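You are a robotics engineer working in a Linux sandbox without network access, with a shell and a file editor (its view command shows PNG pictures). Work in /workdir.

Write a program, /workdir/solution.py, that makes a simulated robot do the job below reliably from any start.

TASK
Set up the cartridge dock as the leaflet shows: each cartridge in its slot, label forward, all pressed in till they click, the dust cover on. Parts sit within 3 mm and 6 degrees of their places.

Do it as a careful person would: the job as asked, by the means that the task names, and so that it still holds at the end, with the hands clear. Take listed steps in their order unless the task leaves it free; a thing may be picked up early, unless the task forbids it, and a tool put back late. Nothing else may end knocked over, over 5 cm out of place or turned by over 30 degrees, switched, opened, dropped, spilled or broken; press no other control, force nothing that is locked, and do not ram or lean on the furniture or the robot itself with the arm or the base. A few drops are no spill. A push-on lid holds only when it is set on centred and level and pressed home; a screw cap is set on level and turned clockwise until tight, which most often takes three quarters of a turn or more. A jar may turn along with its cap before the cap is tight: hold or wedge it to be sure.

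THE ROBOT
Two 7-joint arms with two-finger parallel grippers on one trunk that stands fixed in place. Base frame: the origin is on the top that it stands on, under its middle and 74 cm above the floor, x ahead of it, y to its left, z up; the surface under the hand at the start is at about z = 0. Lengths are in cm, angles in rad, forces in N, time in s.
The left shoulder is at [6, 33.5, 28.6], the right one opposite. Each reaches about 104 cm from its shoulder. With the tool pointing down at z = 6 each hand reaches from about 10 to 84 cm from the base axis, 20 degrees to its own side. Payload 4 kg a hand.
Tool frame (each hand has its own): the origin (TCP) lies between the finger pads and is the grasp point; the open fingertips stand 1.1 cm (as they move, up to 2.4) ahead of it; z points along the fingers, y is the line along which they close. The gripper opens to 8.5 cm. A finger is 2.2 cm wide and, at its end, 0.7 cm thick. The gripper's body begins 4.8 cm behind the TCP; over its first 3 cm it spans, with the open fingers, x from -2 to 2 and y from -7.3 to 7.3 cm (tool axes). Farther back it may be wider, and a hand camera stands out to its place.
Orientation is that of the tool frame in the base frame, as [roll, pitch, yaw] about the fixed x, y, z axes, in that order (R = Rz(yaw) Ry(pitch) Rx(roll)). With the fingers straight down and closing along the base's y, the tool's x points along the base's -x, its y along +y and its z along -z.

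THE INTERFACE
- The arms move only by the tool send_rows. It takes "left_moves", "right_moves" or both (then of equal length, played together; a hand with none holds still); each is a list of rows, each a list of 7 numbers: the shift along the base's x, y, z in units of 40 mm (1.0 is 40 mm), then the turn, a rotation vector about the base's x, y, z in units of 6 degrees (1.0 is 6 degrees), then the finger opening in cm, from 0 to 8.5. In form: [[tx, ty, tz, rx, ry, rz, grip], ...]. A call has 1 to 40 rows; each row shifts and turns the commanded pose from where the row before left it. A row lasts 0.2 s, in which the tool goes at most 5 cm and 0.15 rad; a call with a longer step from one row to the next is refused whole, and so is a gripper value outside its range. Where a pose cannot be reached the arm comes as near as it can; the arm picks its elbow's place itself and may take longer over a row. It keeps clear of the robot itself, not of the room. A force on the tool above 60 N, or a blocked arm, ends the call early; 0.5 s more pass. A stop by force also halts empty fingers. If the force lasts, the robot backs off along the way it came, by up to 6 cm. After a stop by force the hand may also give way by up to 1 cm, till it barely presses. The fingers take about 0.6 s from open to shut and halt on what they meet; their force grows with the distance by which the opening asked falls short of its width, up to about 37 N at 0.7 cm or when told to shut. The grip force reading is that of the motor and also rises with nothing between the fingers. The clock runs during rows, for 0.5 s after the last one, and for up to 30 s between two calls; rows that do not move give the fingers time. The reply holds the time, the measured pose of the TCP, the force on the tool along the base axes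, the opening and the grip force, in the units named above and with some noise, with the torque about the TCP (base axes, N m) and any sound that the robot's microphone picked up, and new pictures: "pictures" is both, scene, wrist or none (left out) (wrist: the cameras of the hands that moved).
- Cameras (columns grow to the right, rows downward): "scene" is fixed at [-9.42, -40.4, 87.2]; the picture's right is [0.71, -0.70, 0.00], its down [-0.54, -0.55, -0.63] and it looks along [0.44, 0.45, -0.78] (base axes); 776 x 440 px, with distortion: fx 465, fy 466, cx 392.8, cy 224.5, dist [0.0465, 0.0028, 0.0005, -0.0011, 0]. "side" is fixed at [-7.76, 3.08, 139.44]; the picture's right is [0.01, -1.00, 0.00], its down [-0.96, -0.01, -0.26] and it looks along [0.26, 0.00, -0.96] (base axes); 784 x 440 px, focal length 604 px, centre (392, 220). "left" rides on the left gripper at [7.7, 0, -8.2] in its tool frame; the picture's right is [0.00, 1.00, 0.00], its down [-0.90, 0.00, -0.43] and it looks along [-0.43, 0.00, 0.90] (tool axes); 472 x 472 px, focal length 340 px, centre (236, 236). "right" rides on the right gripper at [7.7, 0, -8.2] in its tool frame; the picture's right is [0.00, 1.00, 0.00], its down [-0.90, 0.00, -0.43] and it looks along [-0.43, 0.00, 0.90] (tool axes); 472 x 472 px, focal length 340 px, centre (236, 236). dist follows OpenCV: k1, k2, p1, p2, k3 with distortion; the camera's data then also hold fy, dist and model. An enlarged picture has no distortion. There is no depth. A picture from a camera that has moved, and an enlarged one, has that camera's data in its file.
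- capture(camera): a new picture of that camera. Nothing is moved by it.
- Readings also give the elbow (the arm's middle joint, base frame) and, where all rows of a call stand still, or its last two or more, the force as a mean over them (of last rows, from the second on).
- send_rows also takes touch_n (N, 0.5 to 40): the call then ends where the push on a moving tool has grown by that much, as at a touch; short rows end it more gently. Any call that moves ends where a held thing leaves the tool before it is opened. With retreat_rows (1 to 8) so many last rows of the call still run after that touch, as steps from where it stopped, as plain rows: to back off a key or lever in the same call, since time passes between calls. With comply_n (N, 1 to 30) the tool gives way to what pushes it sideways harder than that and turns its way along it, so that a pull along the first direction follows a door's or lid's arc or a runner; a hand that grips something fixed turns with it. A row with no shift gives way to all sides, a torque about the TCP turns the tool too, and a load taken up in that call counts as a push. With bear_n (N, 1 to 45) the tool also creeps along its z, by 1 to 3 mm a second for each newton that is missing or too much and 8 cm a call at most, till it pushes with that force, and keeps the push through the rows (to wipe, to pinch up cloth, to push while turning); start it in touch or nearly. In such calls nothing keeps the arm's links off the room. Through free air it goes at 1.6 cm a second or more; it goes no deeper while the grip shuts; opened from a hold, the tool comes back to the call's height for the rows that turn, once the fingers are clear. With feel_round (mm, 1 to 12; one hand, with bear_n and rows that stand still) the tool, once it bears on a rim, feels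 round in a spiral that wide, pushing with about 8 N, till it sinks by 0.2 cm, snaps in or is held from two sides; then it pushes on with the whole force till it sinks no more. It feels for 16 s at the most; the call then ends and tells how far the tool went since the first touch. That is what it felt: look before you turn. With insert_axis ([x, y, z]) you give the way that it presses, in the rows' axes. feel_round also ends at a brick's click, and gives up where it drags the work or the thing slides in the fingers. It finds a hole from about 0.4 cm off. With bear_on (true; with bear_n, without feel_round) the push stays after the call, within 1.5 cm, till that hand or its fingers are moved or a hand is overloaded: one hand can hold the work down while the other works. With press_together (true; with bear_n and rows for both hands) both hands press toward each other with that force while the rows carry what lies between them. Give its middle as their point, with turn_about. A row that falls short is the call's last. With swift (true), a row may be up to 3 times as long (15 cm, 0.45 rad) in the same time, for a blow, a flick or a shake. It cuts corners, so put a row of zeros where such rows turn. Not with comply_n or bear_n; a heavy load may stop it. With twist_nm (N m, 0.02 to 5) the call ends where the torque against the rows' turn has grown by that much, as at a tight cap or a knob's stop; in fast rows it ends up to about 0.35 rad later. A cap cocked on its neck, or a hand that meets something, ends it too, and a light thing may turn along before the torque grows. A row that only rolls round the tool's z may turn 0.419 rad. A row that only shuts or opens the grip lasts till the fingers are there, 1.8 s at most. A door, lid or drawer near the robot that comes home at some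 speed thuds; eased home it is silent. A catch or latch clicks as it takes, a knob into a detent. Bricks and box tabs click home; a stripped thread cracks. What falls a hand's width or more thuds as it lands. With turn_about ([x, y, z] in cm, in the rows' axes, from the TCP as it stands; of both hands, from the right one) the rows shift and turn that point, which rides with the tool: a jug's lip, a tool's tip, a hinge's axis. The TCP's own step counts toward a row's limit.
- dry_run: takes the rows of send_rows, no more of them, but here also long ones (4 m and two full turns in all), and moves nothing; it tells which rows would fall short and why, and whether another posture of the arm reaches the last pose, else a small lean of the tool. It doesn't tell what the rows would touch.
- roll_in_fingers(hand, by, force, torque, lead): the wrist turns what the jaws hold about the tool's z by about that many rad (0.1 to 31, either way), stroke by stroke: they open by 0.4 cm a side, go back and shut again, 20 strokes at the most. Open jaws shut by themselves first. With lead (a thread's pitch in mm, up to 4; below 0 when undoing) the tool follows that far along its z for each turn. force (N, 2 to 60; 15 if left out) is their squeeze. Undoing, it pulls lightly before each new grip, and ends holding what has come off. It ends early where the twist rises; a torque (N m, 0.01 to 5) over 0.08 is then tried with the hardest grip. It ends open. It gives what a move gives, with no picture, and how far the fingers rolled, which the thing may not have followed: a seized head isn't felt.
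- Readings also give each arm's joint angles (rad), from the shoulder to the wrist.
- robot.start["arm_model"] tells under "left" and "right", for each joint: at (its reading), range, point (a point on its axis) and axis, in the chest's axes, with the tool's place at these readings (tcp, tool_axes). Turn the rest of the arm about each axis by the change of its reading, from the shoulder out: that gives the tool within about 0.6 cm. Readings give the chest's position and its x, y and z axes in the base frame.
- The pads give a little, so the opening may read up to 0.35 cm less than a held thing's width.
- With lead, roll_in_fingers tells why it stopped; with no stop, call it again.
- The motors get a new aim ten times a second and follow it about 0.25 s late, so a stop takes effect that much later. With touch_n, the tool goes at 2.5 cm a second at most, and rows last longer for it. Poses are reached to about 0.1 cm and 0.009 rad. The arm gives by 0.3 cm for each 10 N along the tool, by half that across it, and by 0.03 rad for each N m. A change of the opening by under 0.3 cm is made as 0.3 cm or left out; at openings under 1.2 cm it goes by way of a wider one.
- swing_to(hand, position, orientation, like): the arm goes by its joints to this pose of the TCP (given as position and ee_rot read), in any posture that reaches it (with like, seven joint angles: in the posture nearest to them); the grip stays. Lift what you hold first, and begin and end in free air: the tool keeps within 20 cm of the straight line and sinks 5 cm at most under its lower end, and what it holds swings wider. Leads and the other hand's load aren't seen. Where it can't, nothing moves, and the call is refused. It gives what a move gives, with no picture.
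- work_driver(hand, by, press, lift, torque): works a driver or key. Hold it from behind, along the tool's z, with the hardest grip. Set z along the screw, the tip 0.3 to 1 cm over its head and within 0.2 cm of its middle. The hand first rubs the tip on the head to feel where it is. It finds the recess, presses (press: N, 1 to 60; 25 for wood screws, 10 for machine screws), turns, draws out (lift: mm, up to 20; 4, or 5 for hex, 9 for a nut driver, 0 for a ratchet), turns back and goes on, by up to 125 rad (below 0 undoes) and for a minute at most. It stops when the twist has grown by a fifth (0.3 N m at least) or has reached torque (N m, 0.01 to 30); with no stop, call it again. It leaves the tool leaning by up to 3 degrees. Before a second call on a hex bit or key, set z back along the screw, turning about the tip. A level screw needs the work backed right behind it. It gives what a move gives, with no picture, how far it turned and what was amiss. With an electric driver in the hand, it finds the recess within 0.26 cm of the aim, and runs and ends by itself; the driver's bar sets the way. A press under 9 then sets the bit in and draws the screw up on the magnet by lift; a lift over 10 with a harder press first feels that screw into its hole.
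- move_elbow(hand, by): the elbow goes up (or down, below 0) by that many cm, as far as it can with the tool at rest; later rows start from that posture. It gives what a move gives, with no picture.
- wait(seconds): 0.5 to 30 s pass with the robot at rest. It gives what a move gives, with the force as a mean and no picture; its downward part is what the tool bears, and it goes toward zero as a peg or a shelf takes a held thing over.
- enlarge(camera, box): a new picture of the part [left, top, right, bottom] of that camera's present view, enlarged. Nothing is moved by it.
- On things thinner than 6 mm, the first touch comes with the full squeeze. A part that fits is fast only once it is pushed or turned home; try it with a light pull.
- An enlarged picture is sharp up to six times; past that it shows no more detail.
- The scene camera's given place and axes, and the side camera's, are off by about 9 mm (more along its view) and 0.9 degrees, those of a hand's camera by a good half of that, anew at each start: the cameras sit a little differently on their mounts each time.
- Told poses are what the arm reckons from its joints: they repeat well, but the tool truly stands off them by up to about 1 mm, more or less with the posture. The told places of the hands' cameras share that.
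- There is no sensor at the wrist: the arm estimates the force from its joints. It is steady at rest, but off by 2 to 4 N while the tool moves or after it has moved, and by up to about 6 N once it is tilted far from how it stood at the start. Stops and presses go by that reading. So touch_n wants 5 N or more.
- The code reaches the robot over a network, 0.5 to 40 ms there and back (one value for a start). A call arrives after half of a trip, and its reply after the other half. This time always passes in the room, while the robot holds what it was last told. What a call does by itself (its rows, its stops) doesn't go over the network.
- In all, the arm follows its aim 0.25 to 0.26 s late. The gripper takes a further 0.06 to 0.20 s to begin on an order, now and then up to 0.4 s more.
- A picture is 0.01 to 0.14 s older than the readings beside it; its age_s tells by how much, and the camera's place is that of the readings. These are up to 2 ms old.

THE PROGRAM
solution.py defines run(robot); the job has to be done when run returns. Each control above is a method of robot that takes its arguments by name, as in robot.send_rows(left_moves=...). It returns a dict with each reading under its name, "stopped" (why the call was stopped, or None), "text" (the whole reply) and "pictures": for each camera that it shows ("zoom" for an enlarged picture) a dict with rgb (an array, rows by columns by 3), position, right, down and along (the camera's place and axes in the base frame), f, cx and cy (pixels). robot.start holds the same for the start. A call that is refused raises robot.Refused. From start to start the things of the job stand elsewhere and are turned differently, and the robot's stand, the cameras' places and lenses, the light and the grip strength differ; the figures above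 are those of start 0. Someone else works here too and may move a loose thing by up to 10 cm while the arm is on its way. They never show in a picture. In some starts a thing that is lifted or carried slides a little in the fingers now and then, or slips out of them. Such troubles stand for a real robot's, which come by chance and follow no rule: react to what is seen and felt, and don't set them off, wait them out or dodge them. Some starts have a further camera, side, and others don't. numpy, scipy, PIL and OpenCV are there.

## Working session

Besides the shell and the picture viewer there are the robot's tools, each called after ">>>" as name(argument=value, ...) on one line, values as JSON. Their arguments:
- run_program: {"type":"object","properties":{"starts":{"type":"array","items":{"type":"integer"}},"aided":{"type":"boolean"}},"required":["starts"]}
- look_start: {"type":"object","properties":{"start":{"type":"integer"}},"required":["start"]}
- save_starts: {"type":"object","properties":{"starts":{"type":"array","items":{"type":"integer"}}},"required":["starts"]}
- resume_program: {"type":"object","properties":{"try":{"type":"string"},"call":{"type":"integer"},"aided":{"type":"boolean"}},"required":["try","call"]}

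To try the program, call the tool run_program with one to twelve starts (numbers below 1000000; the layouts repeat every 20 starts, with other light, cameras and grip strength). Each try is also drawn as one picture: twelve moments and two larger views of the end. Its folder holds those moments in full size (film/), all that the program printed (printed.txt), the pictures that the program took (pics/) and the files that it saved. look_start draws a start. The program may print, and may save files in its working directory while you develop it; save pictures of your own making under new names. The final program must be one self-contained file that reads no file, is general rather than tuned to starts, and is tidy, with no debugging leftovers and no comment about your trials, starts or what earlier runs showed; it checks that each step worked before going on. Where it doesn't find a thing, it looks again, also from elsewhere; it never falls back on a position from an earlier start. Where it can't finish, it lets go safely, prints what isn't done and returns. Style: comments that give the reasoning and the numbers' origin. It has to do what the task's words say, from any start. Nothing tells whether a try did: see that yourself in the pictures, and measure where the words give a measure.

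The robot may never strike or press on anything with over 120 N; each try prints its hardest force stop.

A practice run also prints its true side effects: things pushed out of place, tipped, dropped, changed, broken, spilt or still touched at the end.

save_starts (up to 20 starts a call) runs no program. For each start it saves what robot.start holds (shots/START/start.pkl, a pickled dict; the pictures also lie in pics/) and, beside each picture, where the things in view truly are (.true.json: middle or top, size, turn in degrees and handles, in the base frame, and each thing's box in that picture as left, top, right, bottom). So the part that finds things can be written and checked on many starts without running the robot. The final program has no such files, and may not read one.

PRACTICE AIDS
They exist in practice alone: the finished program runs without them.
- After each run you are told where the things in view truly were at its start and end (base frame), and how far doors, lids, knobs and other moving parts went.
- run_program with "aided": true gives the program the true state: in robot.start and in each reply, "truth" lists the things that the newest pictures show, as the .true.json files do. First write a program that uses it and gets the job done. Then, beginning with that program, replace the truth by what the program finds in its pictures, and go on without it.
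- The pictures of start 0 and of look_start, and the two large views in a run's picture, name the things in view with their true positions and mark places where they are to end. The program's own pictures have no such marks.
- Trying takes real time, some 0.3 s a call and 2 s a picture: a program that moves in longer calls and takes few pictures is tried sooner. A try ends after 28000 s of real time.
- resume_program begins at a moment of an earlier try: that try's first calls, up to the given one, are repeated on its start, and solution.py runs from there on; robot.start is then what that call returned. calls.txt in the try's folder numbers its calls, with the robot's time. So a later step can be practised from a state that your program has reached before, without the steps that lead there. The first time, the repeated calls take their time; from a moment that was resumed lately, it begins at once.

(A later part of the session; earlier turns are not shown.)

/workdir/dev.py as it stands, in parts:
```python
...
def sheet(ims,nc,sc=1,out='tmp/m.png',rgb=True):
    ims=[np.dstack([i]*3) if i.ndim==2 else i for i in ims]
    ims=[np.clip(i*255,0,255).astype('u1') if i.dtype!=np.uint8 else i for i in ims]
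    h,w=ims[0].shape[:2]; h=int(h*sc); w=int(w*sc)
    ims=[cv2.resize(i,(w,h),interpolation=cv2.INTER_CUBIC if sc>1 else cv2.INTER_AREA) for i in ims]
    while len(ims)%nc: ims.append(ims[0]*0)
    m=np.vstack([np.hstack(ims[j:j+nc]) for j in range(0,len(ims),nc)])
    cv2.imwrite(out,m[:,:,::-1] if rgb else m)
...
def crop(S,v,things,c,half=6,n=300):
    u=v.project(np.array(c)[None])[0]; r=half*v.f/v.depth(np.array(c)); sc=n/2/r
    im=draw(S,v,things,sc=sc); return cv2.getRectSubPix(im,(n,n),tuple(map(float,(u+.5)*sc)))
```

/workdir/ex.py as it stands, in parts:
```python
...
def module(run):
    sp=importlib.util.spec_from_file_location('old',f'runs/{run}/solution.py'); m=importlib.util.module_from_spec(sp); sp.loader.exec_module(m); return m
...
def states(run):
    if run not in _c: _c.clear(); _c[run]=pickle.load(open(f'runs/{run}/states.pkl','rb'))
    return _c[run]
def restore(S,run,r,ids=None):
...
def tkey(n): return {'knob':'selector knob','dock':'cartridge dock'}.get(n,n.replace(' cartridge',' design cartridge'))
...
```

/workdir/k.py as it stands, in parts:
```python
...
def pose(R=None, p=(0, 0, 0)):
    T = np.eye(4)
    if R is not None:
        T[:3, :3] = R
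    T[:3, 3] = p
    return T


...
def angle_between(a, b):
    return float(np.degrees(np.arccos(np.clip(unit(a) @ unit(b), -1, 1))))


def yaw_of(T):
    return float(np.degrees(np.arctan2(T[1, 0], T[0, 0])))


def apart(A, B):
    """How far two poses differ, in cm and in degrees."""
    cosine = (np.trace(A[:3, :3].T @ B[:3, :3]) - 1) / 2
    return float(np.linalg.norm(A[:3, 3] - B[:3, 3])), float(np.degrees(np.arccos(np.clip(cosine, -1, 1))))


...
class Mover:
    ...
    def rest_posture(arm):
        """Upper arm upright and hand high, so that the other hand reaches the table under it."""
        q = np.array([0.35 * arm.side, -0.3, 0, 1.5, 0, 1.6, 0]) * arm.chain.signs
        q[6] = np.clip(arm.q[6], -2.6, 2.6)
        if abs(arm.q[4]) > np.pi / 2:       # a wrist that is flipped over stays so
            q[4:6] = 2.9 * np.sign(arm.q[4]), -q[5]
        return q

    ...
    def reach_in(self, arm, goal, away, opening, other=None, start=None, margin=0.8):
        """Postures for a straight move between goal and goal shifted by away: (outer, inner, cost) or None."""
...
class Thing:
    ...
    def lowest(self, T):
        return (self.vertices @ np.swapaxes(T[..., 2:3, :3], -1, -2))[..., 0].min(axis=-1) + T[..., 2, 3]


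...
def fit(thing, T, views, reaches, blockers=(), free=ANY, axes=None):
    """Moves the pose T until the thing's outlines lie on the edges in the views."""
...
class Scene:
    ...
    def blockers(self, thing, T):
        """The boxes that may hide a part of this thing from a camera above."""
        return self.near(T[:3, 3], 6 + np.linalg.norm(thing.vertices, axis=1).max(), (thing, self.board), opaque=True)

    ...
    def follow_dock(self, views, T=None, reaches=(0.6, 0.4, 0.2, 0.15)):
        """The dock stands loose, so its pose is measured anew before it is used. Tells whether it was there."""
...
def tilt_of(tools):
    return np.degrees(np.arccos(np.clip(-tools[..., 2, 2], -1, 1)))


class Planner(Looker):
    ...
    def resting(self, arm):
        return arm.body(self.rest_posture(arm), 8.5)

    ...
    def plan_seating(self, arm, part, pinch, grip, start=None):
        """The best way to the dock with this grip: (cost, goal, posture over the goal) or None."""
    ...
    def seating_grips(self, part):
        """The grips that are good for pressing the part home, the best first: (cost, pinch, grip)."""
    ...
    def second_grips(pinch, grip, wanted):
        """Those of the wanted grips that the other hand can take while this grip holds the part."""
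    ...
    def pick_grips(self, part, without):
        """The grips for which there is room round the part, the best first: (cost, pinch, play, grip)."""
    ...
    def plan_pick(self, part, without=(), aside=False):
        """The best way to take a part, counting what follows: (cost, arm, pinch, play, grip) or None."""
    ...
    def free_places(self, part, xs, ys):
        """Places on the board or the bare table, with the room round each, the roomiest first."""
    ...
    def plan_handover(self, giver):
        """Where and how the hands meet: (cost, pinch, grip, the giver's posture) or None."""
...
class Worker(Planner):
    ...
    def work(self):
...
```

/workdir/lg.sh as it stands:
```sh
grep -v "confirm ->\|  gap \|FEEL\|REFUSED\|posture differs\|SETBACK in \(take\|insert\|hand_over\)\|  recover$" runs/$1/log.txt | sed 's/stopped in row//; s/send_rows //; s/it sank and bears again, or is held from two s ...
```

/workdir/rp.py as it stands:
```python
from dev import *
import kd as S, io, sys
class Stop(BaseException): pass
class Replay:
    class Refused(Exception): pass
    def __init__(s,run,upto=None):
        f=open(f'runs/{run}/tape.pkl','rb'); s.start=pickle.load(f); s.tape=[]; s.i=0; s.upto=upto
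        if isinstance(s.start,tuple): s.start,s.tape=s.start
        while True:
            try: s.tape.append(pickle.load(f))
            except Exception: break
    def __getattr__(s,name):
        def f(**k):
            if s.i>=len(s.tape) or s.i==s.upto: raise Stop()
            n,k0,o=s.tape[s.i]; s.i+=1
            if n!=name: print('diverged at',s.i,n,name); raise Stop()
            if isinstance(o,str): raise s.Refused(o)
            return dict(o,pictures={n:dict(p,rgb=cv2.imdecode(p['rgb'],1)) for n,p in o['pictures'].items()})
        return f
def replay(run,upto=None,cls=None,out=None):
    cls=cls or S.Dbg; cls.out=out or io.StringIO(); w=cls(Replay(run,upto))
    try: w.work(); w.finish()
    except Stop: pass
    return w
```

```bash
cd /workdir && export OMP_NUM_THREADS=1 OPENBLAS_NUM_THREADS=1; (LIM=85 python ex.py 019_start69; LIM=735 python ex.py 019_start61; LIM=670 python ex.py 019_start68 ) > tmp/x1.txt 2>&1 & (cd /workdir; LIM=670 python ex.py 019_start67; LIM=900 python ex.py 019_start65; LIM=1400 python ex.py 019_start66) > tmp/x2.txt 2>&1; wait; cat tmp/x1.txt tmp/x2.txt; sh lg.sh 019_start69 | head -12; sh lg.sh 019_start66 | sed -n '95,146p;215,260p' | cut -c1-160
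```

```text
019_start69 4 86 93 MB 276
019_start61 75 743 847 MB 438
019_start68 67 675 775 MB 431
019_start67 66 675 799 MB 449
019_start65 94 908 1492 MB 557
019_start66 138 1411 2012 MB 630
   0    0.0 c   0  get_bearings
   0    0.0 c   0    survey
  49   76.0 c  13  dock err [0.0, -0.02] yaw -0.0/-90.0 [[0.0, 0.01, 0.0], [-0.0, -0.01, 0.0]] 7 unfound [] leaflet True
  49   76.0 c  13  locate purple
  58   99.2 c  15  locate -> true [14.9, 7.1, 1.3] t81 err [0.01, -0.05, 0.06] t-0.3 y0.2
  59  105.8 c  16  take right purple w4.2 play1.2 tilt12 area0.62
  72  125.3 c  19  set_down right
  72  125.3 c  19    SETBACK in set_down there is no place to set the purple down true [14.9, 7.1, 9.4] t81 err [0.02, -0.13, -0.02] t0.4 y0.5
Setback: there is no place to set the purple down.
  73  129.2 c  21  set_down right
  73  129.2 c  21    SETBACK in set_down there is no place to set the purple down true [14.9, 7.1, 9.4] t81 err [0.04, -0.15, -0.06] t0.4 y0.5
Setback: there is no place to set the purple down.
 554  882.2 c  58  locate -> true [25.3, 18.7, 3.7] t0 err [-0.01, -0.12, 0.05] t1.0 y-0.3
 556  890.9 c  58  take right red w1.6 play1.2 tilt1 area1.00
 569  910.8 c  59  insert right
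 575  918.8 c  59      measure_grip -> slid [0.46 2.34]  true [33.7, 15.8, 13.2] t2 err [-0.05, -0.07, 0.48] t-2.0 y0.1 =>  [-0.05, -0.23, 0.04] t0.3 y0.1
 582  929.2 c  59    press right
 583  931.0 c  59      !! touch [-0.0, -1.0, -1.0] 1.6 proud 1.44
 584  942.8 c  59      SETBACK in press the red did not go home true [32.4, 16.8, 7.1] t1 err [-0.03, -0.24, 0.06] t-0.9 y-0.4
Setback: the red did not go home.
 586  945.8 c  59  insert right
 592  953.3 c  60      measure_grip -> slid [0.06 0.57]  true [33.8, 16.0, 13.7] t0 err [-0.05, -0.23, -0.0] t0.2 y0.0 =>  [-0.05, -0.18, 0.05] t0.4 y0.0
 599  963.7 c  60    press right
 600  965.3 c  60      !! touch [-0.0, -0.0, -2.0] 1.6 proud 1.49
 601  971.9 c  60      !! sank heard: snap [0.0, -3.0, -1.0] 1.6 proud 0.14
 603  974.8 c  60      let_go off dock [0.24 1.81]
 603  974.8 c  60  locate blue
 614  999.5 c  62  locate -> true [27.0, 8.4, 1.7] t90 err [-0.05, -0.06, 0.07] t-1.1 y-0.2
 615 1005.7 c  62  take right blue w4.2 play1.2 tilt3 area0.48
 628 1023.0 c  62  hand_over right
 629 1024.8 c  63    CHAOS drop blue [30.1  4.2 10.7]
Setback: the blue slipped out of the right hand.
 631 1029.6 c  63  locate blue
 652 1065.1 c  67  locate -> true [22.4, 3.5, 1.7] t90 err [-0.14, -0.07, 0.05] t-0.9 y0.1
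 652 1065.1 c  69  take left blue w5.6 play1.2 tilt2 area0.64
 664 1085.5 c  69  hand_over left
 668 1092.5 c  69    take right blue w1.6 play1.2 tilt52 area0.76
 672 1100.0 c  69      measure_grip -> slid [0. 0.] same true [37.3, -15.5, 15.6] t62 err [0.28, 0.01, -0.02] t0.5 y0.8 =>  [0.28, 0.01, -0.02] t0.5 y0.8
 675 1103.5 c  70      measure_grip -> slid [0. 0.] same true [37.3, -15.5, 15.6] t62 err [0.28, 0.01, -0.02] t0.5 y0.8 =>  [0.28, 0.01, -0.02] t0.5 y0.8
 682 1115.7 c  70  insert right
 691 1128.5 c  70      measure_grip -> slid [0.63 4.42]  true [33.8, 10.0, 13.3] t4 err [-0.07, 0.35, 0.41] t-3.9 y0.1 =>  [-0.07, -0.19, 0.01] t0.5 y0.1
 698 1138.8 c  70    press right
 699 1140.6 c  70      !! touch [-0.0, -2.0, -4.0] 1.6 proud 1.42
 700 1147.9 c  70      SETBACK in press the blue did not go home true [33.8, 11.4, 7.1] t2 err [-0.1, -0.17, 0.0] t-1.4 y0.2
Setback: the blue did not go home.
 702 1151.0 c  70  insert right
 708 1158.3 c  71      measure_grip -> slid [0.04 0.1 ]  true [33.6, 10.6, 13.7] t1 err [-0.03, -0.2, 0.03] t-0.7 y0.2 =>  [-0.03, -0.24, 0.05] t-0.7 y0.2
 715 1168.5 c  71    press right
 716 1170.4 c  71      !! touch [-2.0, -0.0, -4.0] 1.6 proud 1.39
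 717 1187.4 c  71      SETBACK in press the blue did not go home true [33.4, 10.3, 7.2] t3 err [-0.02, -0.19, -0.02] t-2.1 y-0.4
Setback: the blue did not go home.
 719 1190.4 c  71  set_down right
 726 1202.5 c  71    !! touch [2.0, -0.0, -2.0] 1.6 proud -1.93
 728 1205.4 c  71    let_go off dock [30.53 30.01]
 728 1205.4 c  71  locate blue
 738 1218.5 c  73  locate -> true [33.9, -19.8, 3.7] t0 err [-0.05, -0.0, -0.09] t1.6 y0.5
 738 1218.5 c  73  take right blue w1.6 play1.2 tilt2 area1.00
 750 1237.5 c  74  insert right
 759 1249.8 c  74      measure_grip -> slid [0.32 0.78]  true [33.7, 10.4, 13.6] t0 err [-0.08, 0.04, 0.08] t0.1 y0.3 =>  [-0.08, -0.27, -0.0] t0.7 y0.3
 766 1260.1 c  74    press right
 767 1261.8 c  74      !! touch [-0.0, -1.0, -3.0] 1.6 proud 1.40
 768 1278.9 c  74      SETBACK in press the blue did not go home true [33.1, 10.6, 7.1] t1 err [-0.08, -0.21, 0.06] t-0.7 y-0.3
Setback: the blue did not go home.
 770 1282.0 c  74  insert right
1100 1876.4 c 120  locate -> true [27.4, -4.9, 2.3] t90 err [-0.04, -0.08, 0.0] t-0.2 y0.0
1102 1888.3 c 125  take left knob w1.8 play1.2 tilt30 area0.81
1114 1904.7 c 127  hand_over left
1118 1913.5 c 128    take right knob w2.7 play1.2 tilt52 area0.62
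1132 1934.1 c 128  insert right
1137 1940.0 c 128    measure_grip -> slid [0.45 0.58]  true [33.2, -1.7, 13.0] t0 err [-0.11, 0.15, 0.31] t0.1 y0.0 =>  [0.01, -0.06, -0.08] t0.5 y0.0
1140 1944.7 c 128    press right
1141 1947.4 c 128      !! touch [-1.0, -1.0, -1.0] 2.76 proud 0.07
1142 1950.0 c 128      !! touch heard: snap [-1.0, -1.0, -2.0] 2.76 proud -0.04
1144 1952.9 c 128      let_go off dock [0.06 0.39]
1144 1952.9 c 128  check_dock
1155 1969.8 c 129  locate dust cover
1164 1980.8 c 129  locate -> true [34.3, 39.2, 4.3] t0 err [0.04, -0.17, -0.12] t1.0 y0.1
1164 1980.8 c 129  take left dust cover w1.4 play1.2 tilt1 area0.65
1176 1997.8 c 130  insert left
1180 2002.7 c 130    CHAOS drop dust cover [35.5 15.6 18.4]
Setback: the dust cover slipped out of the left hand.
1182 2007.7 c 130  check_dock
1192 2019.8 c 130  locate dust cover
1208 2043.4 c 133  locate -> true [33.5, 19.4, 7.8] t27 err [-0.12, -0.04, -0.06] t0.6 y0.2
1208 2043.4 c 134  take left dust cover w1.4 play1.2 tilt13 area0.64
1220 2062.7 c 134  insert left
1228 2074.2 c 135      measure_grip -> slid [0.09 0.21]  true [35.7, 10.1, 15.7] t1 err [0.02, 0.03, 0.02] t-0.7 y-0.4 =>  [0.02, 0.06, -0.07] t-0.7 y-0.4
1235 2085.8 c 135    press left
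1236 2087.4 c 135      !! touch [-2.0, -0.0, 2.0] 1.4 proud 0.50
1237 2098.5 c 135      !! sank [-1.0, -2.0, 2.0] 1.4 proud 0.16
1238 2100.1 c 135      !! touch [-2.0, -2.0, 1.0] 1.4 proud 0.16
1240 2103.0 c 135      let_go off dock [0.19 0.51]
1240 2103.0 c 135  check_dock
1250 2116.0 c 135    SETBACK in check_dock the dust cover is not in its place 
Setback: the dust cover is not in its place.
1251 2117.7 c 135  check_dock
1260 2129.3 c 136    SETBACK in check_dock the yellow is not in its place 
Setback: the yellow is not in its place.
1261 2130.9 c 136  locate yellow
1282 2159.8 c 137    survey
1308 2199.6 c 139    survey
1352 2261.4 c 141    SETBACK in locate the yellow was not found none
Setback: the yellow was not found.
1353 2264.4 c 141  locate yellow
1353 2264.4 c 141    survey
1379 2305.6 c 142    survey
1424 2367.8 c 144    SETBACK in locate the yellow was not found none
Setback: the yellow was not found.
1425 2370.7 c 144  locate yellow
1425 2370.7 c 144    survey
```

```bash
cd /workdir && head -5 runs/019_start66/log.txt | cut -c1-200; grep -n "FEEL\|did not go home" runs/019_start66/log.txt | cut -c1-260; cat > d12.py <<'EOF'
from ex import *
import k as S
run=sys.argv[1]
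for r in states(run)['recs']:
    if r['kind']=='dock':
        T=r['poses']['dock']; t=r['truth'].get('cartridge dock')
        print(r['n'],T[:2,3].round(2),round(S.yaw_of(T),1),t and (t['centre'],t['yaw'],t['n']))
EOF
python d12.py 019_start66
```

```text
   0    0.0 c   0  get_bearings
   0    0.0 c   0    survey
  48   74.1 c  14  dock err [-0.05, -0.03] yaw -0.0/-90.0 [[0.08, -0.08, 0.0], [-0.08, 0.08, 0.0]] 7 unfound [] leaflet True
  48   74.1 c  14  locate purple cartridge
  57   99.7 c  16  locate -> true [15.9, 18.4, 1.6] t101 err [-0.08, -0.02, 0.16] t-0.9 y-0.5
75: 310  504.6 c  38      FEEL ['the left tool went since the first touch: [0.02, 0.16, -1.38]']
123: 478  764.4 c  51      FEEL ['the left tool went since the first touch: [0.16, 0.09, -1.39]']
152: 584  942.8 c  59      FEEL ['the right tool went since the first touch: [-1.4, 0.69, 0.04]']
153: 584  942.8 c  59      SETBACK in press the red cartridge did not go home true [32.4, 16.8, 7.1] t1 err [-0.03, -0.24, 0.06] t-0.9 y-0.4
154: 584  942.8 c  59    SETBACK in insert the red cartridge did not go home true [32.4, 16.8, 7.1] t1 err [-0.03, -0.24, 0.06] t-0.9 y-0.4
155:Setback: the red cartridge did not go home.
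162: 601  971.9 c  60      FEEL ['the right tool went since the first touch: [0.08, -0.16, -1.36]']
191: 700 1147.9 c  70      FEEL ['the right tool went since the first touch: [0.04, 0.76, 0.03]']
192: 700 1147.9 c  70      SETBACK in press the blue cartridge did not go home true [33.8, 11.4, 7.1] t2 err [-0.1, -0.17, 0.0] t-1.4 y0.2
193: 700 1147.9 c  70    SETBACK in insert the blue cartridge did not go home true [33.8, 11.4, 7.1] t2 err [-0.1, -0.17, 0.0] t-1.4 y0.2
194:Setback: the blue cartridge did not go home.
200: 717 1187.4 c  71      FEEL ['the right tool went since the first touch: [-0.12, -0.43, 0.08]']
201: 717 1187.4 c  71      SETBACK in press the blue cartridge did not go home true [33.4, 10.3, 7.2] t3 err [-0.02, -0.19, -0.02] t-2.1 y-0.4
202: 717 1187.4 c  71    SETBACK in insert the blue cartridge did not go home true [33.4, 10.3, 7.2] t3 err [-0.02, -0.19, -0.02] t-2.1 y-0.4
203:Setback: the blue cartridge did not go home.
218: 768 1278.9 c  74      FEEL ['the right tool went since the first touch: [-0.63, -0.02, 0.04]']
219: 768 1278.9 c  74      SETBACK in press the blue cartridge did not go home true [33.1, 10.6, 7.1] t1 err [-0.08, -0.21, 0.06] t-0.7 y-0.3
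220: 768 1278.9 c  74    SETBACK in insert the blue cartridge did not go home true [33.1, 10.6, 7.1] t1 err [-0.08, -0.21, 0.06] t-0.7 y-0.3
221:Setback: the blue cartridge did not go home.
228: 785 1314.0 c  75      FEEL ['the right tool went since the first touch: [-0.11, -0.33, -1.36]']
258: 887 1502.7 c  84      FEEL ['the right tool went since the first touch: [0.43, 0.01, 0.07]']
259: 887 1502.7 c  84      SETBACK in press the orange cartridge did not go home true [34.2, 5.4, 7.1] t2 err [-0.1, -0.34, 0.32] t-1.3 y-0.1
260: 887 1502.7 c  84    SETBACK in insert the orange cartridge did not go home true [34.2, 5.4, 7.1] t2 err [-0.1, -0.34, 0.32] t-1.3 y-0.1
261:Setback: the orange cartridge did not go home.
267: 905 1541.9 c  85      FEEL ['the right tool went since the first touch: [0.32, 0.13, 0.06]']
268: 905 1541.9 c  85      SETBACK in press the orange cartridge did not go home true [34.1, 5.5, 7.1] t2 err [-0.07, -0.33, 0.19] t-1.7 y0.2
269: 905 1541.9 c  85    SETBACK in insert the orange cartridge did not go home true [34.1, 5.5, 7.1] t2 err [-0.07, -0.33, 0.19] t-1.7 y0.2
270:Setback: the orange cartridge did not go home.
286: 954 1618.9 c  88      FEEL ['the right tool went since the first touch: [0.01, -0.42, -1.39]']
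369:1237 2098.5 c 135      FEEL ['the left tool went since the first touch: [0.04, 0.14, -0.34]']
305 [35.95  7.97] -0.0 ([36.0, 8.0, 3.2], -90.0, 305)
473 [35.9   7.96] -0.0 ([36.0, 8.0, 3.2], -90.0, 473)
537 [35.9   7.95] 0.0 ([36.0, 8.0, 3.2], -90.0, 537)
579 [35.99  7.92] -0.1 ([36.0, 8.0, 3.2], -90.0, 579)
596 [35.99  8.  ] -0.0 ([36.0, 8.0, 3.2], -90.0, 596)
695 [36.02  7.97] -0.1 ([36.0, 8.0, 3.2], -90.0, 695)
712 [35.93  8.01] 0.0 ([36.0, 8.0, 3.2], -90.0, 712)
763 [35.92  8.05] 0.0 ([36.0, 8.0, 3.2], -90.0, 763)
780 [35.94  8.  ] -0.0 ([36.0, 8.0, 3.2], -90.0, 780)
882 [35.95  7.99] 0.0 ([36.0, 8.0, 3.2], -90.0, 882)
900 [35.95  8.  ] -0.0 ([36.0, 8.0, 3.2], -90.0, 900)
949 [35.98  8.01] 0.0 ([35.9, 8.0, 3.2], -90.0, 949)
984 [35.88  7.99] -0.3 ([35.9, 7.9, 3.2], -90.0, 984)
1137 [35.91  7.85] -0.3 ([35.9, 7.9, 3.2], -90.0, 1137)
1155 [35.89  7.87] -0.3 ([35.9, 7.9, 3.2], -90.0, 1155)
1192 [35.68  7.78] -0.2 ([35.9, 7.9, 3.2], -90.0, 1192)
1232 [35.7   7.73] -0.4 ([35.9, 7.9, 3.2], -90.0, 1232)
1250 [35.77  7.73] -0.3 ([35.9, 7.9, 3.2], -90.0, 1250)
1260 [35.83  7.87] -0.3 ([35.9, 7.9, 3.2], -90.0, 1260)
```

```bash
cd /workdir && for d in runs/01[5-9]*; do echo "$(basename $d) press $(grep -c ' press ' $d/log.txt) feel $(grep -c FEEL $d/log.txt) nohome $(grep -c '^Setback.*did not go home' $d/log.txt) $(grep FEEL $d/log.txt | sed 's/.*the \(.\).* tool went since the first touch: /\1/; s/.\]$//; s/ //g' | tr '\n' ' ' | cut -c1-150)"; done; ls runs/*/states.pkl
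```

```text
015_start21 press 9 feel 4 nohome 0 l[0.01,0.02,-0.89] r[-0.06,-0.15,-0.12] l[0.06,-0.09,-0.95] l[0.0,0.11,-0.59] 
015_start22 press 3 feel 2 nohome 0 r[0.02,-0.08,-1.06] r[0.12,-0.12,-1.36] 
015_start23 press 9 feel 4 nohome 0 r[0.08,0.05,-1.37] l[0.16,-0.16,-1.38] l[0.1,-0.01,-1.32] l[-0.02,0.04,-0.49] 
015_start25 press 11 feel 7 nohome 1 l[0.09,0.11,-1.42] r[0.01,-0.08,-0.91] l[-0.07,-0.3,-1.42] l[0.03,-0.04,-0.19] l[-0.04,-0.22,-1.42] l[0.09,0.09,-0.2] l[0.0,0.13,-0.35] 
015_start26 press 9 feel 6 nohome 0 l[0.0,0.16,-1.36] l[0.16,-0.01,-1.36] l[0.16,-0.02,-1.39] r[0.01,-0.01,-0.96] r[0.03,0.07,-1.06] l[0.02,0.0,-0.54] 
015_start27 press 9 feel 3 nohome 0 r[0.0,-0.13,-0.1] l[-0.04,0.12,-1.41] r[0.01,-0.06,-0.09] 
015_start29 press 9 feel 5 nohome 0 l[-0.07,0.18,-1.36] l[-0.03,-0.06,-0.97] r[0.04,0.3,-1.32] r[0.07,-0.24,-1.42] r[-0.03,-0.06,-0.94] 
015_start30 press 11 feel 5 nohome 1 l[-0.03,0.17,-1.39] r[0.26,0.51,-0.1] r[0.1,-0.15,-0.11] l[-0.04,-0.14,-0.16] l[-0.09,0.08,-0.53] 
016_start28 press 9 feel 2 nohome 0 r[-0.12,-0.16,-1.12] l[0.01,-0.12,-0.64] 
016_start31 press 9 feel 3 nohome 0 l[-0.01,-0.03,-1.07] r[-0.18,-0.1,-1.41] l[-0.02,0.13,-0.62] 
016_start32 press 7 feel 3 nohome 0 l[-0.01,-0.01,-0.93] r[0.01,-0.06,-0.98] r[-0.09,-0.05,-0.9] 
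016_start33 press 15 feel 11 nohome 3 l[-0.02,0.03,-1.03] l[0.13,-0.52,-1.49] l[0.13,-0.1,-1.44] l[0.31,0.54,-1.06] l[0.19,0.09,-1.39] l[0.12,0.18,-1.42] r[-0.19,0.77,0.0] r[-0.06,-0.35,-1
016_start34 press 9 feel 0 nohome 0 
016_start35 press 9 feel 5 nohome 0 r[0.02,0.03,-1.07] l[0.01,-0.04,-0.88] r[0.01,0.03,-0.99] l[-0.06,0.03,-0.98] l[-0.19,0.03,-0.6] 
016_start36 press 9 feel 3 nohome 0 l[0.02,0.0,-0.95] l[0.02,0.09,-1.05] l[-0.05,0.17,-0.38] 
016_start37 press 9 feel 3 nohome 0 l[0.14,-1.05,-1.57] l[-0.03,0.01,-1.37] l[0.09,-0.1,-1.4] 
016_start38 press 9 feel 1 nohome 0 l[-0.03,0.34,-1.36] 
016_start39 press 9 feel 2 nohome 0 l[0.15,-0.07,-1.23] l[-0.17,0.0,-0.03] 
017_start22 press 9 feel 4 nohome 0 r[-0.04,0.08,-0.97] l[0.0,-0.05,-0.95] l[-0.31,0.2,-1.48] l[-0.11,0.08,-0.55] 
017_start40 press 9 feel 2 nohome 0 l[0.0,-0.01,-1.0] r[0.01,0.0,-1.24] 
017_start41 press 5 feel 1 nohome 0 l[-0.05,0.04,-1.42] 
017_start43 press 9 feel 2 nohome 0 r[0.07,0.14,-1.37] l[-0.35,0.14,-0.06] 
017_start44 press 9 feel 4 nohome 0 r[-0.02,0.0,-1.26] r[-0.17,-0.13,-1.42] l[0.07,0.04,-1.02] l[0.19,-0.02,-0.66] 
017_start45 press 9 feel 1 nohome 0 l[0.2,0.04,-1.41] 
017_start46 press 11 feel 4 nohome 1 l[-0.06,-0.13,-1.38] r[0.24,0.0,-1.42] l[-0.13,0.06,-1.06] l[-0.01,-0.09,-0.37] 
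017_start47 press 9 feel 2 nohome 0 l[-0.08,-0.01,-1.08] l[-0.16,0.2,-0.62] 
017_start50 press 9 feel 4 nohome 0 r[-0.01,0.03,-0.92] l[-0.05,0.02,-1.29] r[-0.04,0.05,-0.88] l[-0.21,-0.05,-0.56] 
017_start52 press 13 feel 3 nohome 2 r[0.09,-0.37,-1.01] r[0.02,-0.49,-1.06] r[-0.04,0.0,-1.25] 
019_start41 press 9 feel 4 nohome 0 l[0.03,-0.17,-1.39] r[0.01,0.01,-0.91] l[0.03,0.1,-1.36] l[-0.01,-0.06,-0.51] 
019_start61 press 6 feel 2 nohome 0 r[-0.25,0.14,-1.39] l[0.02,-0.01,-0.91] 
019_start62 press 0 feel 0 nohome 0 
019_start63 press 9 feel 6 nohome 0 l[-0.2,0.02,-1.41] r[-0.04,-0.04,-1.25] l[-0.2,-0.01,-1.4] l[0.01,0.02,-1.01] l[-0.25,-0.17,-1.11] l[-0.12,-0.11,-0.54] 
019_start64 press 9 feel 0 nohome 0 
019_start65 press 8 feel 1 nohome 0 l[0.01,-0.12,-0.91] 
019_start66 press 21 feel 12 nohome 6 l[0.02,0.16,-1.38] l[0.16,0.09,-1.39] r[-1.4,0.69,0.04] r[0.08,-0.16,-1.36] r[0.04,0.76,0.03] r[-0.12,-0.43,0.08] r[-0.63,-0.02,0.04] r[-0.11,-0.33,-1
019_start67 press 7 feel 2 nohome 0 l[0.02,0.12,-1.38] r[-0.03,0.03,-1.0] 
019_start68 press 6 feel 2 nohome 0 l[-0.01,-0.03,-0.95] r[-0.03,-0.01,-0.97] 
019_start69 press 0 feel 0 nohome 0 
runs/014_start20/states.pkl
runs/014_start22/states.pkl
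runs/014_start24/states.pkl
runs/015_start21/states.pkl
runs/015_start23/states.pkl
runs/015_start25/states.pkl
runs/015_start26/states.pkl
runs/015_start29/states.pkl
runs/015_start30/states.pkl
runs/016_start28/states.pkl
runs/016_start31/states.pkl
runs/016_start32/states.pkl
runs/016_start33/states.pkl
runs/016_start34/states.pkl
runs/016_start35/states.pkl
runs/016_start36/states.pkl
runs/016_start37/states.pkl
runs/016_start38/states.pkl
runs/016_start39/states.pkl
runs/017_start22/states.pkl
runs/017_start40/states.pkl
runs/017_start41/states.pkl
runs/017_start43/states.pkl
runs/017_start44/states.pkl
runs/017_start45/states.pkl
runs/017_start46/states.pkl
runs/017_start47/states.pkl
runs/017_start50/states.pkl
runs/017_start52/states.pkl
runs/019_start61/states.pkl
runs/019_start65/states.pkl
runs/019_start66/states.pkl
runs/019_start67/states.pkl
runs/019_start68/states.pkl
runs/019_start69/states.pkl
```

```bash
cd /workdir && export OMP_NUM_THREADS=1; cat > d13.py <<'EOF'
from ex import *
import k as S, time
run='019_start69'
rs=states(run)['recs']; print([(r['kind'],r['n']) for r in rs])
r=rs[-1]; w,V,P=restore(S,run,r); p=P['purple cartridge']; print(p.pose)
for a in w.arms: a.q=w.rest_posture(a)
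G=w.pick_grips(p,()); print(len(G)); wanted=w.seating_grips(p); print(len(wanted))
for c,pi,pl,g in G[:14]:
    T=p.pose@g
    print(round(c,2),pi.width,pl,'tilt',round(float(S.tilt_of(T))),'z',g[:3,2].round(2),'at',g[:3,3].round(2),'second',len(w.second_grips(pi,g,wanted)),[bool(w.reach_in(a,T,-8*T[:3,2],pi.width+pl,w.resting(a.other))) for a in w.arms])
t=time.time(); plan=w.plan_pick(p); print(plan[0],plan[1].name,plan[2].width,plan[4].round(2),time.time()-t)
EOF
python d13.py
```

```text
[('review', 49), ('review', 58), ('confirm', 64), ('confirm', 67)]
[[-0.238  0.687  0.686 15.407]
 [ 0.014 -0.704  0.71   7.557]
 [ 0.971  0.179  0.158  1.454]
 [ 0.     0.     0.     1.   ]]
370
430
1.87 4.2 1.2 tilt 14 z [-1.  0. -0.] at [1.56 0.   0.  ] second 6 [False, False]
1.87 4.2 1.2 tilt 14 z [-1.  0. -0.] at [1.56 0.   0.  ] second 6 [False, False]
2.49 4.2 1.2 tilt 14 z [-1.  0. -0.] at [1.56 0.   0.5 ] second 6 [True, True]
2.49 4.2 1.2 tilt 14 z [-1.  0. -0.] at [1.56 0.   0.5 ] second 6 [False, False]
2.52 4.2 1.2 tilt 12 z [-0.97  0.   -0.26] at [1.58 0.   0.42] second 16 [False, True]
2.52 4.2 1.2 tilt 12 z [-0.97  0.   -0.26] at [1.58 0.   0.42] second 6 [False, False]
2.59 4.2 1.2 tilt 12 z [-0.97  0.   -0.26] at [1.45 0.   0.91] second 8 [False, True]
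2.59 4.2 1.2 tilt 12 z [-0.97  0.   -0.26] at [1.45 0.   0.91] second 6 [False, True]
2.61 4.2 1.2 tilt 12 z [-0.97  0.   -0.26] at [ 1.71  0.   -0.06] second 26 [False, True]
2.61 4.2 1.2 tilt 12 z [-0.97  0.   -0.26] at [ 1.71  0.   -0.06] second 6 [False, False]
2.83 4.2 1.2 tilt 12 z [-0.97  0.   -0.26] at [1.32 0.   1.39] second 12 [False, True]
2.83 4.2 1.2 tilt 12 z [-0.97  0.   -0.26] at [1.32 0.   1.39] second 6 [False, True]
2.86 4.2 1.2 tilt 12 z [-0.97  0.   -0.26] at [ 1.84  0.   -0.54] second 10 [False, True]
2.86 4.2 1.2 tilt 12 z [-0.97  0.   -0.26] at [ 1.84  0.   -0.54] second 6 [False, False]
12.096799227991461 right 4.2 [[-0.26  0.   -0.97  1.58]
 [ 0.    1.    0.    0.  ]
 [ 0.97  0.   -0.26  0.42]
 [ 0.    0.    0.    1.  ]] 1.344940423965454
```

```bash
cd /workdir && export OMP_NUM_THREADS=1; cat > d14.py <<'EOF'
from ex import *
import k as S, time
run='019_start69'
O=module(run)
class D(O.Dbg):
    def set_down(s,arm,*a): raise rp.Stop()
D.out=io.StringIO(); w=D(rp.Replay(run))
try: w.work()
except rp.Stop: pass
a=w.right; p=a.held; print(a.grip.round(2), a.gap)
wanted=w.seating_grips(p); sec=w.second_grips(a.pinch,a.grip,wanted); print(len(sec))
for c,pi,g in sec[:8]:
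    print(round(c,2),pi.width,g[:3,2].round(2),g[:3,3].round(2),g[:3,0].round(2),bool(w.plan_seating(w.left,p,pi,g,w.rest_posture(w.left))),O.angle_between(g[:3,2],a.grip[:3,2]))
print(w.free_places(p,(32,38),range(-20,21,4))[:2]); print(w.plan_handover(a))
pickle.dump(dict(grip=a.grip,q=a.q,tool=a.tool),open('tmp/g69.pkl','wb'))
EOF
python d14.py
```

```text
[[-0.26  0.   -0.97  1.54]
 [ 0.    1.   -0.    0.  ]
 [ 0.97  0.   -0.26  0.41]
 [ 0.    0.    0.    1.  ]] 4.2
8
3.8 1.6 [ 0.    0.26 -0.97] [-0.   -0.6   2.22] [-0.   -0.97 -0.26] True 75.5224878138886
3.8 1.6 [ 0.    0.26 -0.97] [-0.   -0.6   2.22] [-0.    0.97  0.26] True 75.5224878138886
3.8 1.6 [-0.   -0.26 -0.97] [0.   0.6  2.22] [-0.    0.97 -0.26] True 75.52248781381721
3.8 1.6 [-0.   -0.26 -0.97] [0.   0.6  2.22] [-0.   -0.97  0.26] True 75.52248781381721
4.37 1.6 [ 0.    0.26 -0.97] [-0.   -0.7   2.61] [-0.   -0.97 -0.26] True 75.5224878138886
4.37 1.6 [ 0.    0.26 -0.97] [-0.   -0.7   2.61] [-0.    0.97  0.26] True 75.5224878138886
4.37 1.6 [-0.   -0.26 -0.97] [0.   0.7  2.61] [-0.    0.97 -0.26] True 75.52248781381721
4.37 1.6 [-0.   -0.26 -0.97] [0.   0.7  2.61] [-0.   -0.97  0.26] True 75.52248781381721
[(array([ 38. , -12. ,   0.9]), np.float64(6.170901209243038)), (array([ 38. , -20. ,   0.9]), np.float64(6.097062587025469))]
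None
```

```bash
cd /workdir && export OMP_NUM_THREADS=1; cat > d15.py <<'EOF'
from ex import *
import k as S, time
ims=[]
for run,name in (('019_start61','link stick'),('019_start68','link stick'),('019_start67','knob')):
    rs=[r for r in states(run)['recs'] if r['kind']=='review']; r=rs[-1]
    w,V,P=restore(S,run,r); p=P[name]; t=r['truth'][tkey(name)]
    print(run,r['n'],t['centre'],t.get('tilt'),t['yaw'],p.pose[:3].round(2) if p.pose is not None else None,w.scene.dock.pose[:3,3],[h.pose[:2,3].round(1).tolist() for h in w.scene.holders])
    for v in V[:3]: ims.append(crop(S,v,[(x,x.pose) for x in [p,*w.scene.holders]],p.pose[:3,3],half=7,n=330))
sheet(ims,3)
EOF
python d15.py
```

```text
019_start61 735 [26.1, -2.1, 1.4] 90 -99.0 [[ 0.04 -0.15 -0.99 25.35]
 [-0.03 -0.99  0.15 -2.01]
 [-1.    0.02 -0.04  1.32]] [35.973  3.062  4.3  ] [[22.0, 20.5], [22.0, -14.4], [30.4, -16.9], [22.1, 12.0], [30.5, 22.9]]
019_start68 669 [32.0, 0.0, 5.2] 90 -27.0 [[ 1.   -0.01 -0.05 31.89]
 [ 0.05 -0.01  1.    0.7 ]
 [-0.01 -1.   -0.01  5.14]] [35.974  3.023  4.3  ] [[22.0, 20.4], [22.1, 12.0], [22.1, -6.0], [30.6, -17.0], [30.5, 22.9], [20.6, -14.4], [22.0, 3.0], [23.4, -14.5]]
019_start67 669 [25.7, -8.6, 2.3] 90 180.0 [[ 0.52 -0.02 -0.85 39.5 ]
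 [-0.    1.   -0.02  4.28]
 [ 0.85  0.01  0.52  4.19]] [35.998  7.974  4.3  ] [[22.0, -9.5], [22.1, 16.9], [21.9, 25.4], [22.1, -1.0], [30.4, -12.0], [30.5, 27.9], [22.0, 8.0], [25.8, -8.4]]
```

View /workdir/tmp/m.png

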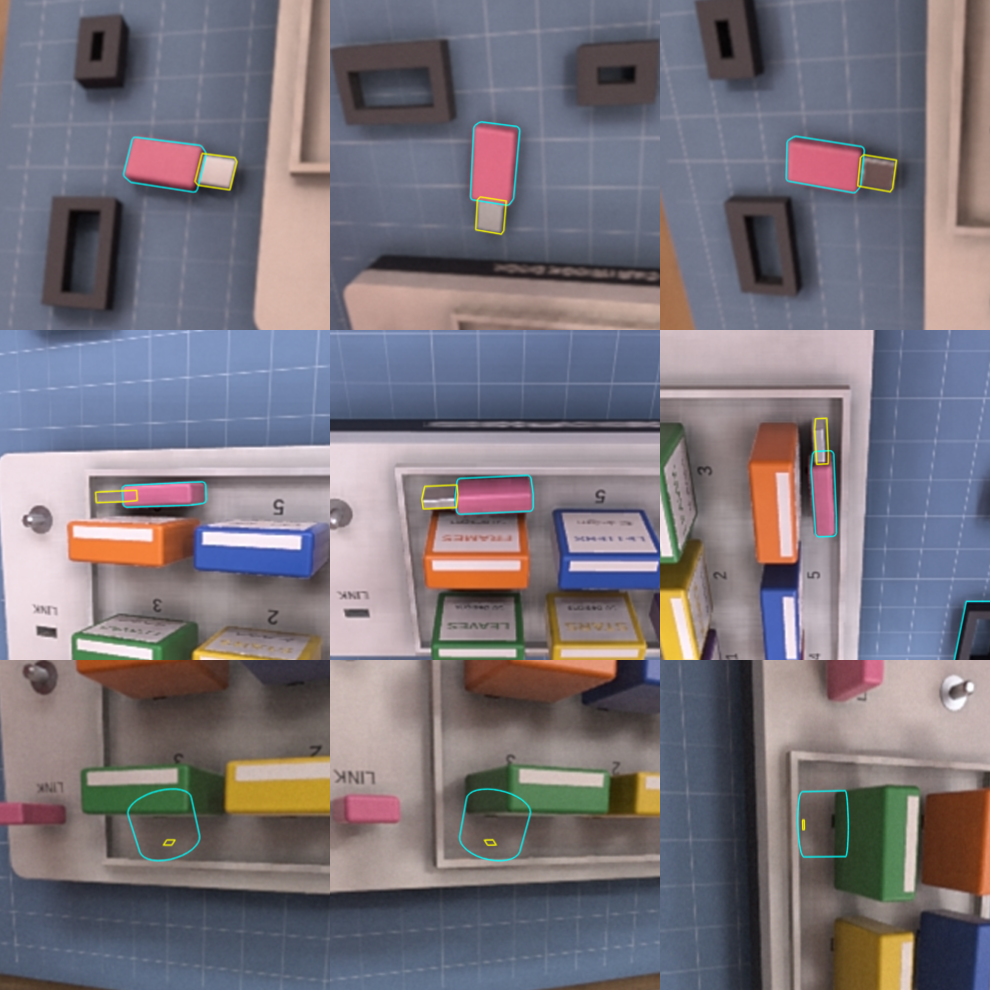

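```bash
cd /workdir && for d in runs/01[5-9]*; do awk '/take .* dust cover/{f=1} f&&/!!/{l=$0} f&&/let_go off/{print FILENAME, l, $0; f=0}' $d/log.txt | sed 's/runs.//; s/.log.txt//; s/  */ /g' | cut -c1-140; done | grep -o "^[0-9_a-z]*\|proud [-0-9.]*\|off dock .*" | paste - - - | awk '{printf "%s:%s ", $1,$3}'; echo; cat t7.py | head -50
```

```text
015_start21:-0.04 015_start23:-0.01 015_start25:0.06 015_start26:-0.12 015_start27:-0.05 015_start29:0.12 015_start30:0.00 016_start28:-0.10 016_start31:-0.17 016_start33:-0.01 016_start34:0.00 016_start35:-0.02 016_start36:-0.10 016_start37:0.01 016_start38:0.05 016_start39:-0.06 017_start22:-0.03 017_start40:0.05 017_start43:-0.08 017_start44:-0.04 017_start45:0.14 017_start46:-0.05 017_start47:-0.22 017_start50:-0.01 017_start52:0.09 019_start41:-0.12 019_start63:-0.05 019_start64:0.02 019_start66:0.16 
from t4 import *
o=W.route; lw=W.low_ways
def low_ways(s,arm,goal):
    s.k=0
    for w in lw(s,arm,goal): s.k+=1; yield w
    s.k='X'
W.low_ways=low_ways
def route(s,arm,goal):
    r=o(s,arm,goal)
    if arm.held:
        if r is None: s.out.append('NONE'); return r
        T=np.vstack([arm.chain.forward(np.linspace(a,b,5))[0] for a,b in zip(r,r[1:])]); P=T[:,:3,3]
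        s.out.append(f"{s.k}:z{P[:,2].max():.0f}"+(f"x{P[:,0].max():.0f}" if P[:,0].max()>50 else '')+(f"t{S.tilt_of(T).max():.0f}" if S.tilt_of(T).max()>65 else ''))
        if s.k=='X' and V: print(arm.name,arm.held.name,arm.q.round(1),goal.round(1),P[0].round(),P[-1].round(),s.free_gap(arm,np.array([arm.q,goal])).round(1))
    return r
W.route=route; V=1
for s in map(int,sys.argv[1:]):
    w=make(s); w.out=[]; t0=time.time(); w.work(); print(s,round(w.robot.t),round(time.time()-t0),' '.join(w.out),flush=True)
```

```bash
cd /workdir && export OMP_NUM_THREADS=1; cat > d16.py <<'EOF'
from ex import *
import k as S, time
for f in sorted(glob.glob('runs/*/states.pkl')):
    run=f.split('/')[1]
    for r in states(run)['recs']:
        if r['kind']=='dock' and len(r['views'])>1 and r['seats']['dust cover'] is not None:
            w,V,P=restore(S,run,r); sc=w.scene; p=sc.cover
            ok=sc.follow_dock(V); T=S.fit(p,p.pose,V,(0.6,0.4,0.3,0.2,0.15),sc.blockers(p,p.pose))
            t=r['truth']['dust cover']; td=r['truth']['cartridge dock']
            print(run,r['n'],ok,'dockerr',(sc.dock.pose[:2,3]-td['centre'][:2]).round(2),'off',(T-p.pose)[:3,3].round(2),np.round(S.apart(T,p.pose),2),'low',round(float(p.lowest(T))-4.3,2),'true',t['centre'],t.get('tilt'),np.round(np.subtract(t['centre'],td['centre']),1))
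EOF
python d16.py; cat t4.py
```

```text
014_start20 800 True dockerr [-0.06 -0.02] off [-0.04  0.07 -0.04] [0.09 0.55] low -0.02 true [36.2, 9.8, 7.7] 0 [-0.1  2.4  4.5]
014_start24 743 True dockerr [-0.01  0.01] off [ 0.03  0.05 -0.1 ] [0.12 0.06] low -0.01 true [35.9, 1.0, 7.7] 0 [0.2 2.5 4.5]
015_start21 662 True dockerr [-0.02 -0.06] off [-0.03  0.07  0.03] [0.08 0.68] low -0.07 true [35.9, 5.4, 7.7] 0 [0.  2.4 4.5]
015_start23 819 True dockerr [-0.01  0.01] off [ 0.02 -0.04  0.02] [0.05 0.5 ] low -0.03 true [36.0, 10.4, 7.7] 0 [0.  2.4 4.5]
015_start25 564 True dockerr [-0.08 -0.03] off [0.   0.06 0.04] [0.07 0.61] low -0.04 true [36.0, 10.5, 7.7] 0 [0.  2.5 4.5]
015_start26 519 True dockerr [-0.1   0.01] off [-0.02  0.01 -0.  ] [0.02 1.19] low -0.17 true [36.0, 10.4, 7.7] 0 [0.  2.4 4.5]
015_start29 608 True dockerr [-0.02 -0.1 ] off [-0.   -0.04  0.07] [0.08 0.89] low -0.04 true [36.0, 10.4, 7.7] 0 [0.  2.4 4.5]
015_start30 638 True dockerr [-0.1   0.11] off [-0.01  0.03  0.07] [0.07 1.19] low -0.08 true [35.9, 10.4, 7.7] 0 [0.  2.5 4.5]
016_start28 553 True dockerr [-0.03  0.01] off [ 0.   -0.07  0.04] [0.08 0.32] low 0.0 true [36.0, 5.3, 7.7] 0 [0.  2.3 4.5]
016_start31 596 True dockerr [-0.12  0.11] off [-0.05  0.03  0.02] [0.06 0.29] low -0.02 true [35.9, 10.5, 7.7] 0 [-0.1  2.5  4.5]
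016_start33 686 True dockerr [-0.06 -0.01] off [ 0.04 -0.15  0.1 ] [0.18 0.88] low 0.01 true [36.0, 5.4, 7.7] 0 [0.  2.4 4.5]
016_start34 549 True dockerr [-0.   -0.05] off [ 0.05 -0.02  0.03] [0.06 0.49] low -0.04 true [36.0, 10.5, 7.7] 0 [0.1 2.4 4.5]
016_start36 616 True dockerr [-0.06  0.02] off [-0.06  0.04 -0.01] [0.07 0.81] low -0.09 true [35.9, 0.5, 7.7] 0 [-0.1  2.5  4.5]
016_start37 602 True dockerr [0.05 0.05] off [0.02 0.03 0.08] [0.09 0.77] low 0.01 true [36.0, 10.4, 7.7] 0 [0.  2.4 4.5]
016_start38 562 True dockerr [-0.15  0.09] off [ 0.03 -0.14  0.07] [0.16 0.28] low 0.04 true [36.0, 10.3, 7.7] 0 [0.  2.3 4.5]
016_start39 605 True dockerr [-0.02 -0.1 ] off [-0.08 -0.04  0.06] [0.1  0.74] low -0.02 true [35.9, 10.3, 7.7] 0 [-0.1  2.3  4.5]
017_start22 753 True dockerr [0.03 0.  ] off [-0.06  0.08 -0.04] [0.11 0.56] low -0.13 true [36.0, 10.5, 7.7] 0 [0.  2.5 4.5]
017_start40 605 True dockerr [ 0.05 -0.02] off [-0.02 -0.02  0.08] [0.09 0.66] low -0.0 true [36.0, 10.4, 7.7] 0 [0.  2.4 4.5]
017_start43 603 True dockerr [0.02 0.01] off [ 0.07 -0.04  0.02] [0.08 0.69] low -0.07 true [35.9, 10.4, 7.7] 0 [0.1 2.3 4.5]
017_start44 711 True dockerr [ 0.04 -0.16] off [ 0.03  0.02 -0.01] [0.04 1.  ] low -0.1 true [36.1, 0.4, 7.7] 0 [0.1 2.4 4.5]
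017_start45 674 True dockerr [0.   0.01] off [ 0.03 -0.06 -0.01] [0.06 0.14] low -0.03 true [36.0, 10.3, 7.7] 0 [0.  2.3 4.5]
017_start46 638 True dockerr [-0.1   0.03] off [ 0.02 -0.04  0.06] [0.08 1.32] low -0.12 true [36.0, 10.4, 7.7] 0 [0.  2.4 4.5]
017_start47 561 True dockerr [ 0.06 -0.13] off [-0.03  0.02 -0.08] [0.08 0.7 ] low -0.19 true [36.0, 10.5, 7.7] 0 [0.  2.5 4.5]
017_start50 622 True dockerr [0.04 0.04] off [-0.07 -0.11  0.08] [0.15 0.16] low 0.05 true [35.9, 10.3, 7.7] 0 [-0.1  2.3  4.5]
017_start52 742 True dockerr [0.02 0.05] off [ 0.04 -0.09 -0.01] [0.1  1.11] low -0.14 true [36.1, 5.3, 7.7] 0 [0.1 2.3 4.5]
019_start66 1250 True dockerr [-0.07 -0.03] off [-0.03 -0.22  0.24] [0.33 2.03] low -0.06 true [35.8, 10.0, 8.0] 2 [-0.1  2.1  4.8]
from dev import *
import k as S,time,sys
from fake import Fake
class F(Fake):
    def send_rows(s,**k):
        o=Fake.send_rows(s,**k)
        for h in s.ch:
            if h+'_moves' in k and k[h+'_moves'][-1][6]==0: o[h+'_finger_gap']=s.width
        o['text']='heard: snap'; return o
class W(S.Worker):
    def snap(s,a): pass
    def confirm(s,*a): pass
    def measure_grip(s,arm,v):
        if arm.held.pose[2,2]>.99:
            eye=S.apply(arm.other.tool@S.GAZE,[0,0,0]); d=eye-arm.held.pose[:3,3]; s.log+=f' v({np.linalg.norm(d):.0f},e{90-S.angle_between(d,S.Z):.0f},a{S.angle_between(d*[1,1,0],arm.tool[:3,1]):.0f})'
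        return True
    def locate(s,p): pass
    def check_dock(s): pass
    def take(s,arm,part,pinch,play,grip,other=None):
        s.robot.width=pinch.width; sh,mid=pinch.contact(grip[None])
        s.log+=f" {arm.name[0]}:w{pinch.width:.1f} t{S.tilt_of(part.pose@grip):.0f} a{sh[0]:.1f}{' narrow' if play<1 else ''}"
        super().take(arm,part,pinch,play,grip,other)
    def press(s,arm,goal):
        s.line(arm,s.scene.dock.pose@goal@arm.grip); s.log+=f' ins t{S.tilt_of(arm.tool):.0f}'; super().press(arm,goal)
    def set_down(s,*a): s.log+=' SETDOWN'; super().set_down(*a)
    def fetch(s,p): s.log+='\n   '+p.name[:3]; super().fetch(p)
def make(s):
    r=F(s,S,False); w=W(r); d=pickle.load(open(f'tmp/scene{s}.pkl','rb')); sc=w.scene; w.log=''
    for t in [sc.dock,sc.board,sc.leaflet,*sc.parts]: t.pose=d['poses'].get(t.name)
    for size,T in d['holders']: h=S.make_holder(size); h.pose=T; sc.holders.append(h)
    sc.follow_dock=lambda *a:True; w.get_bearings=lambda:None; return w
if __name__=='__main__':
  for s in map(int,sys.argv[1:]):
    w=make(s); t0=time.time(); w.work(); w.finish(); print(s,round(w.robot.t),'cpu',round(time.time()-t0),w.log.replace('\n   ',' |'),flush=True)
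```

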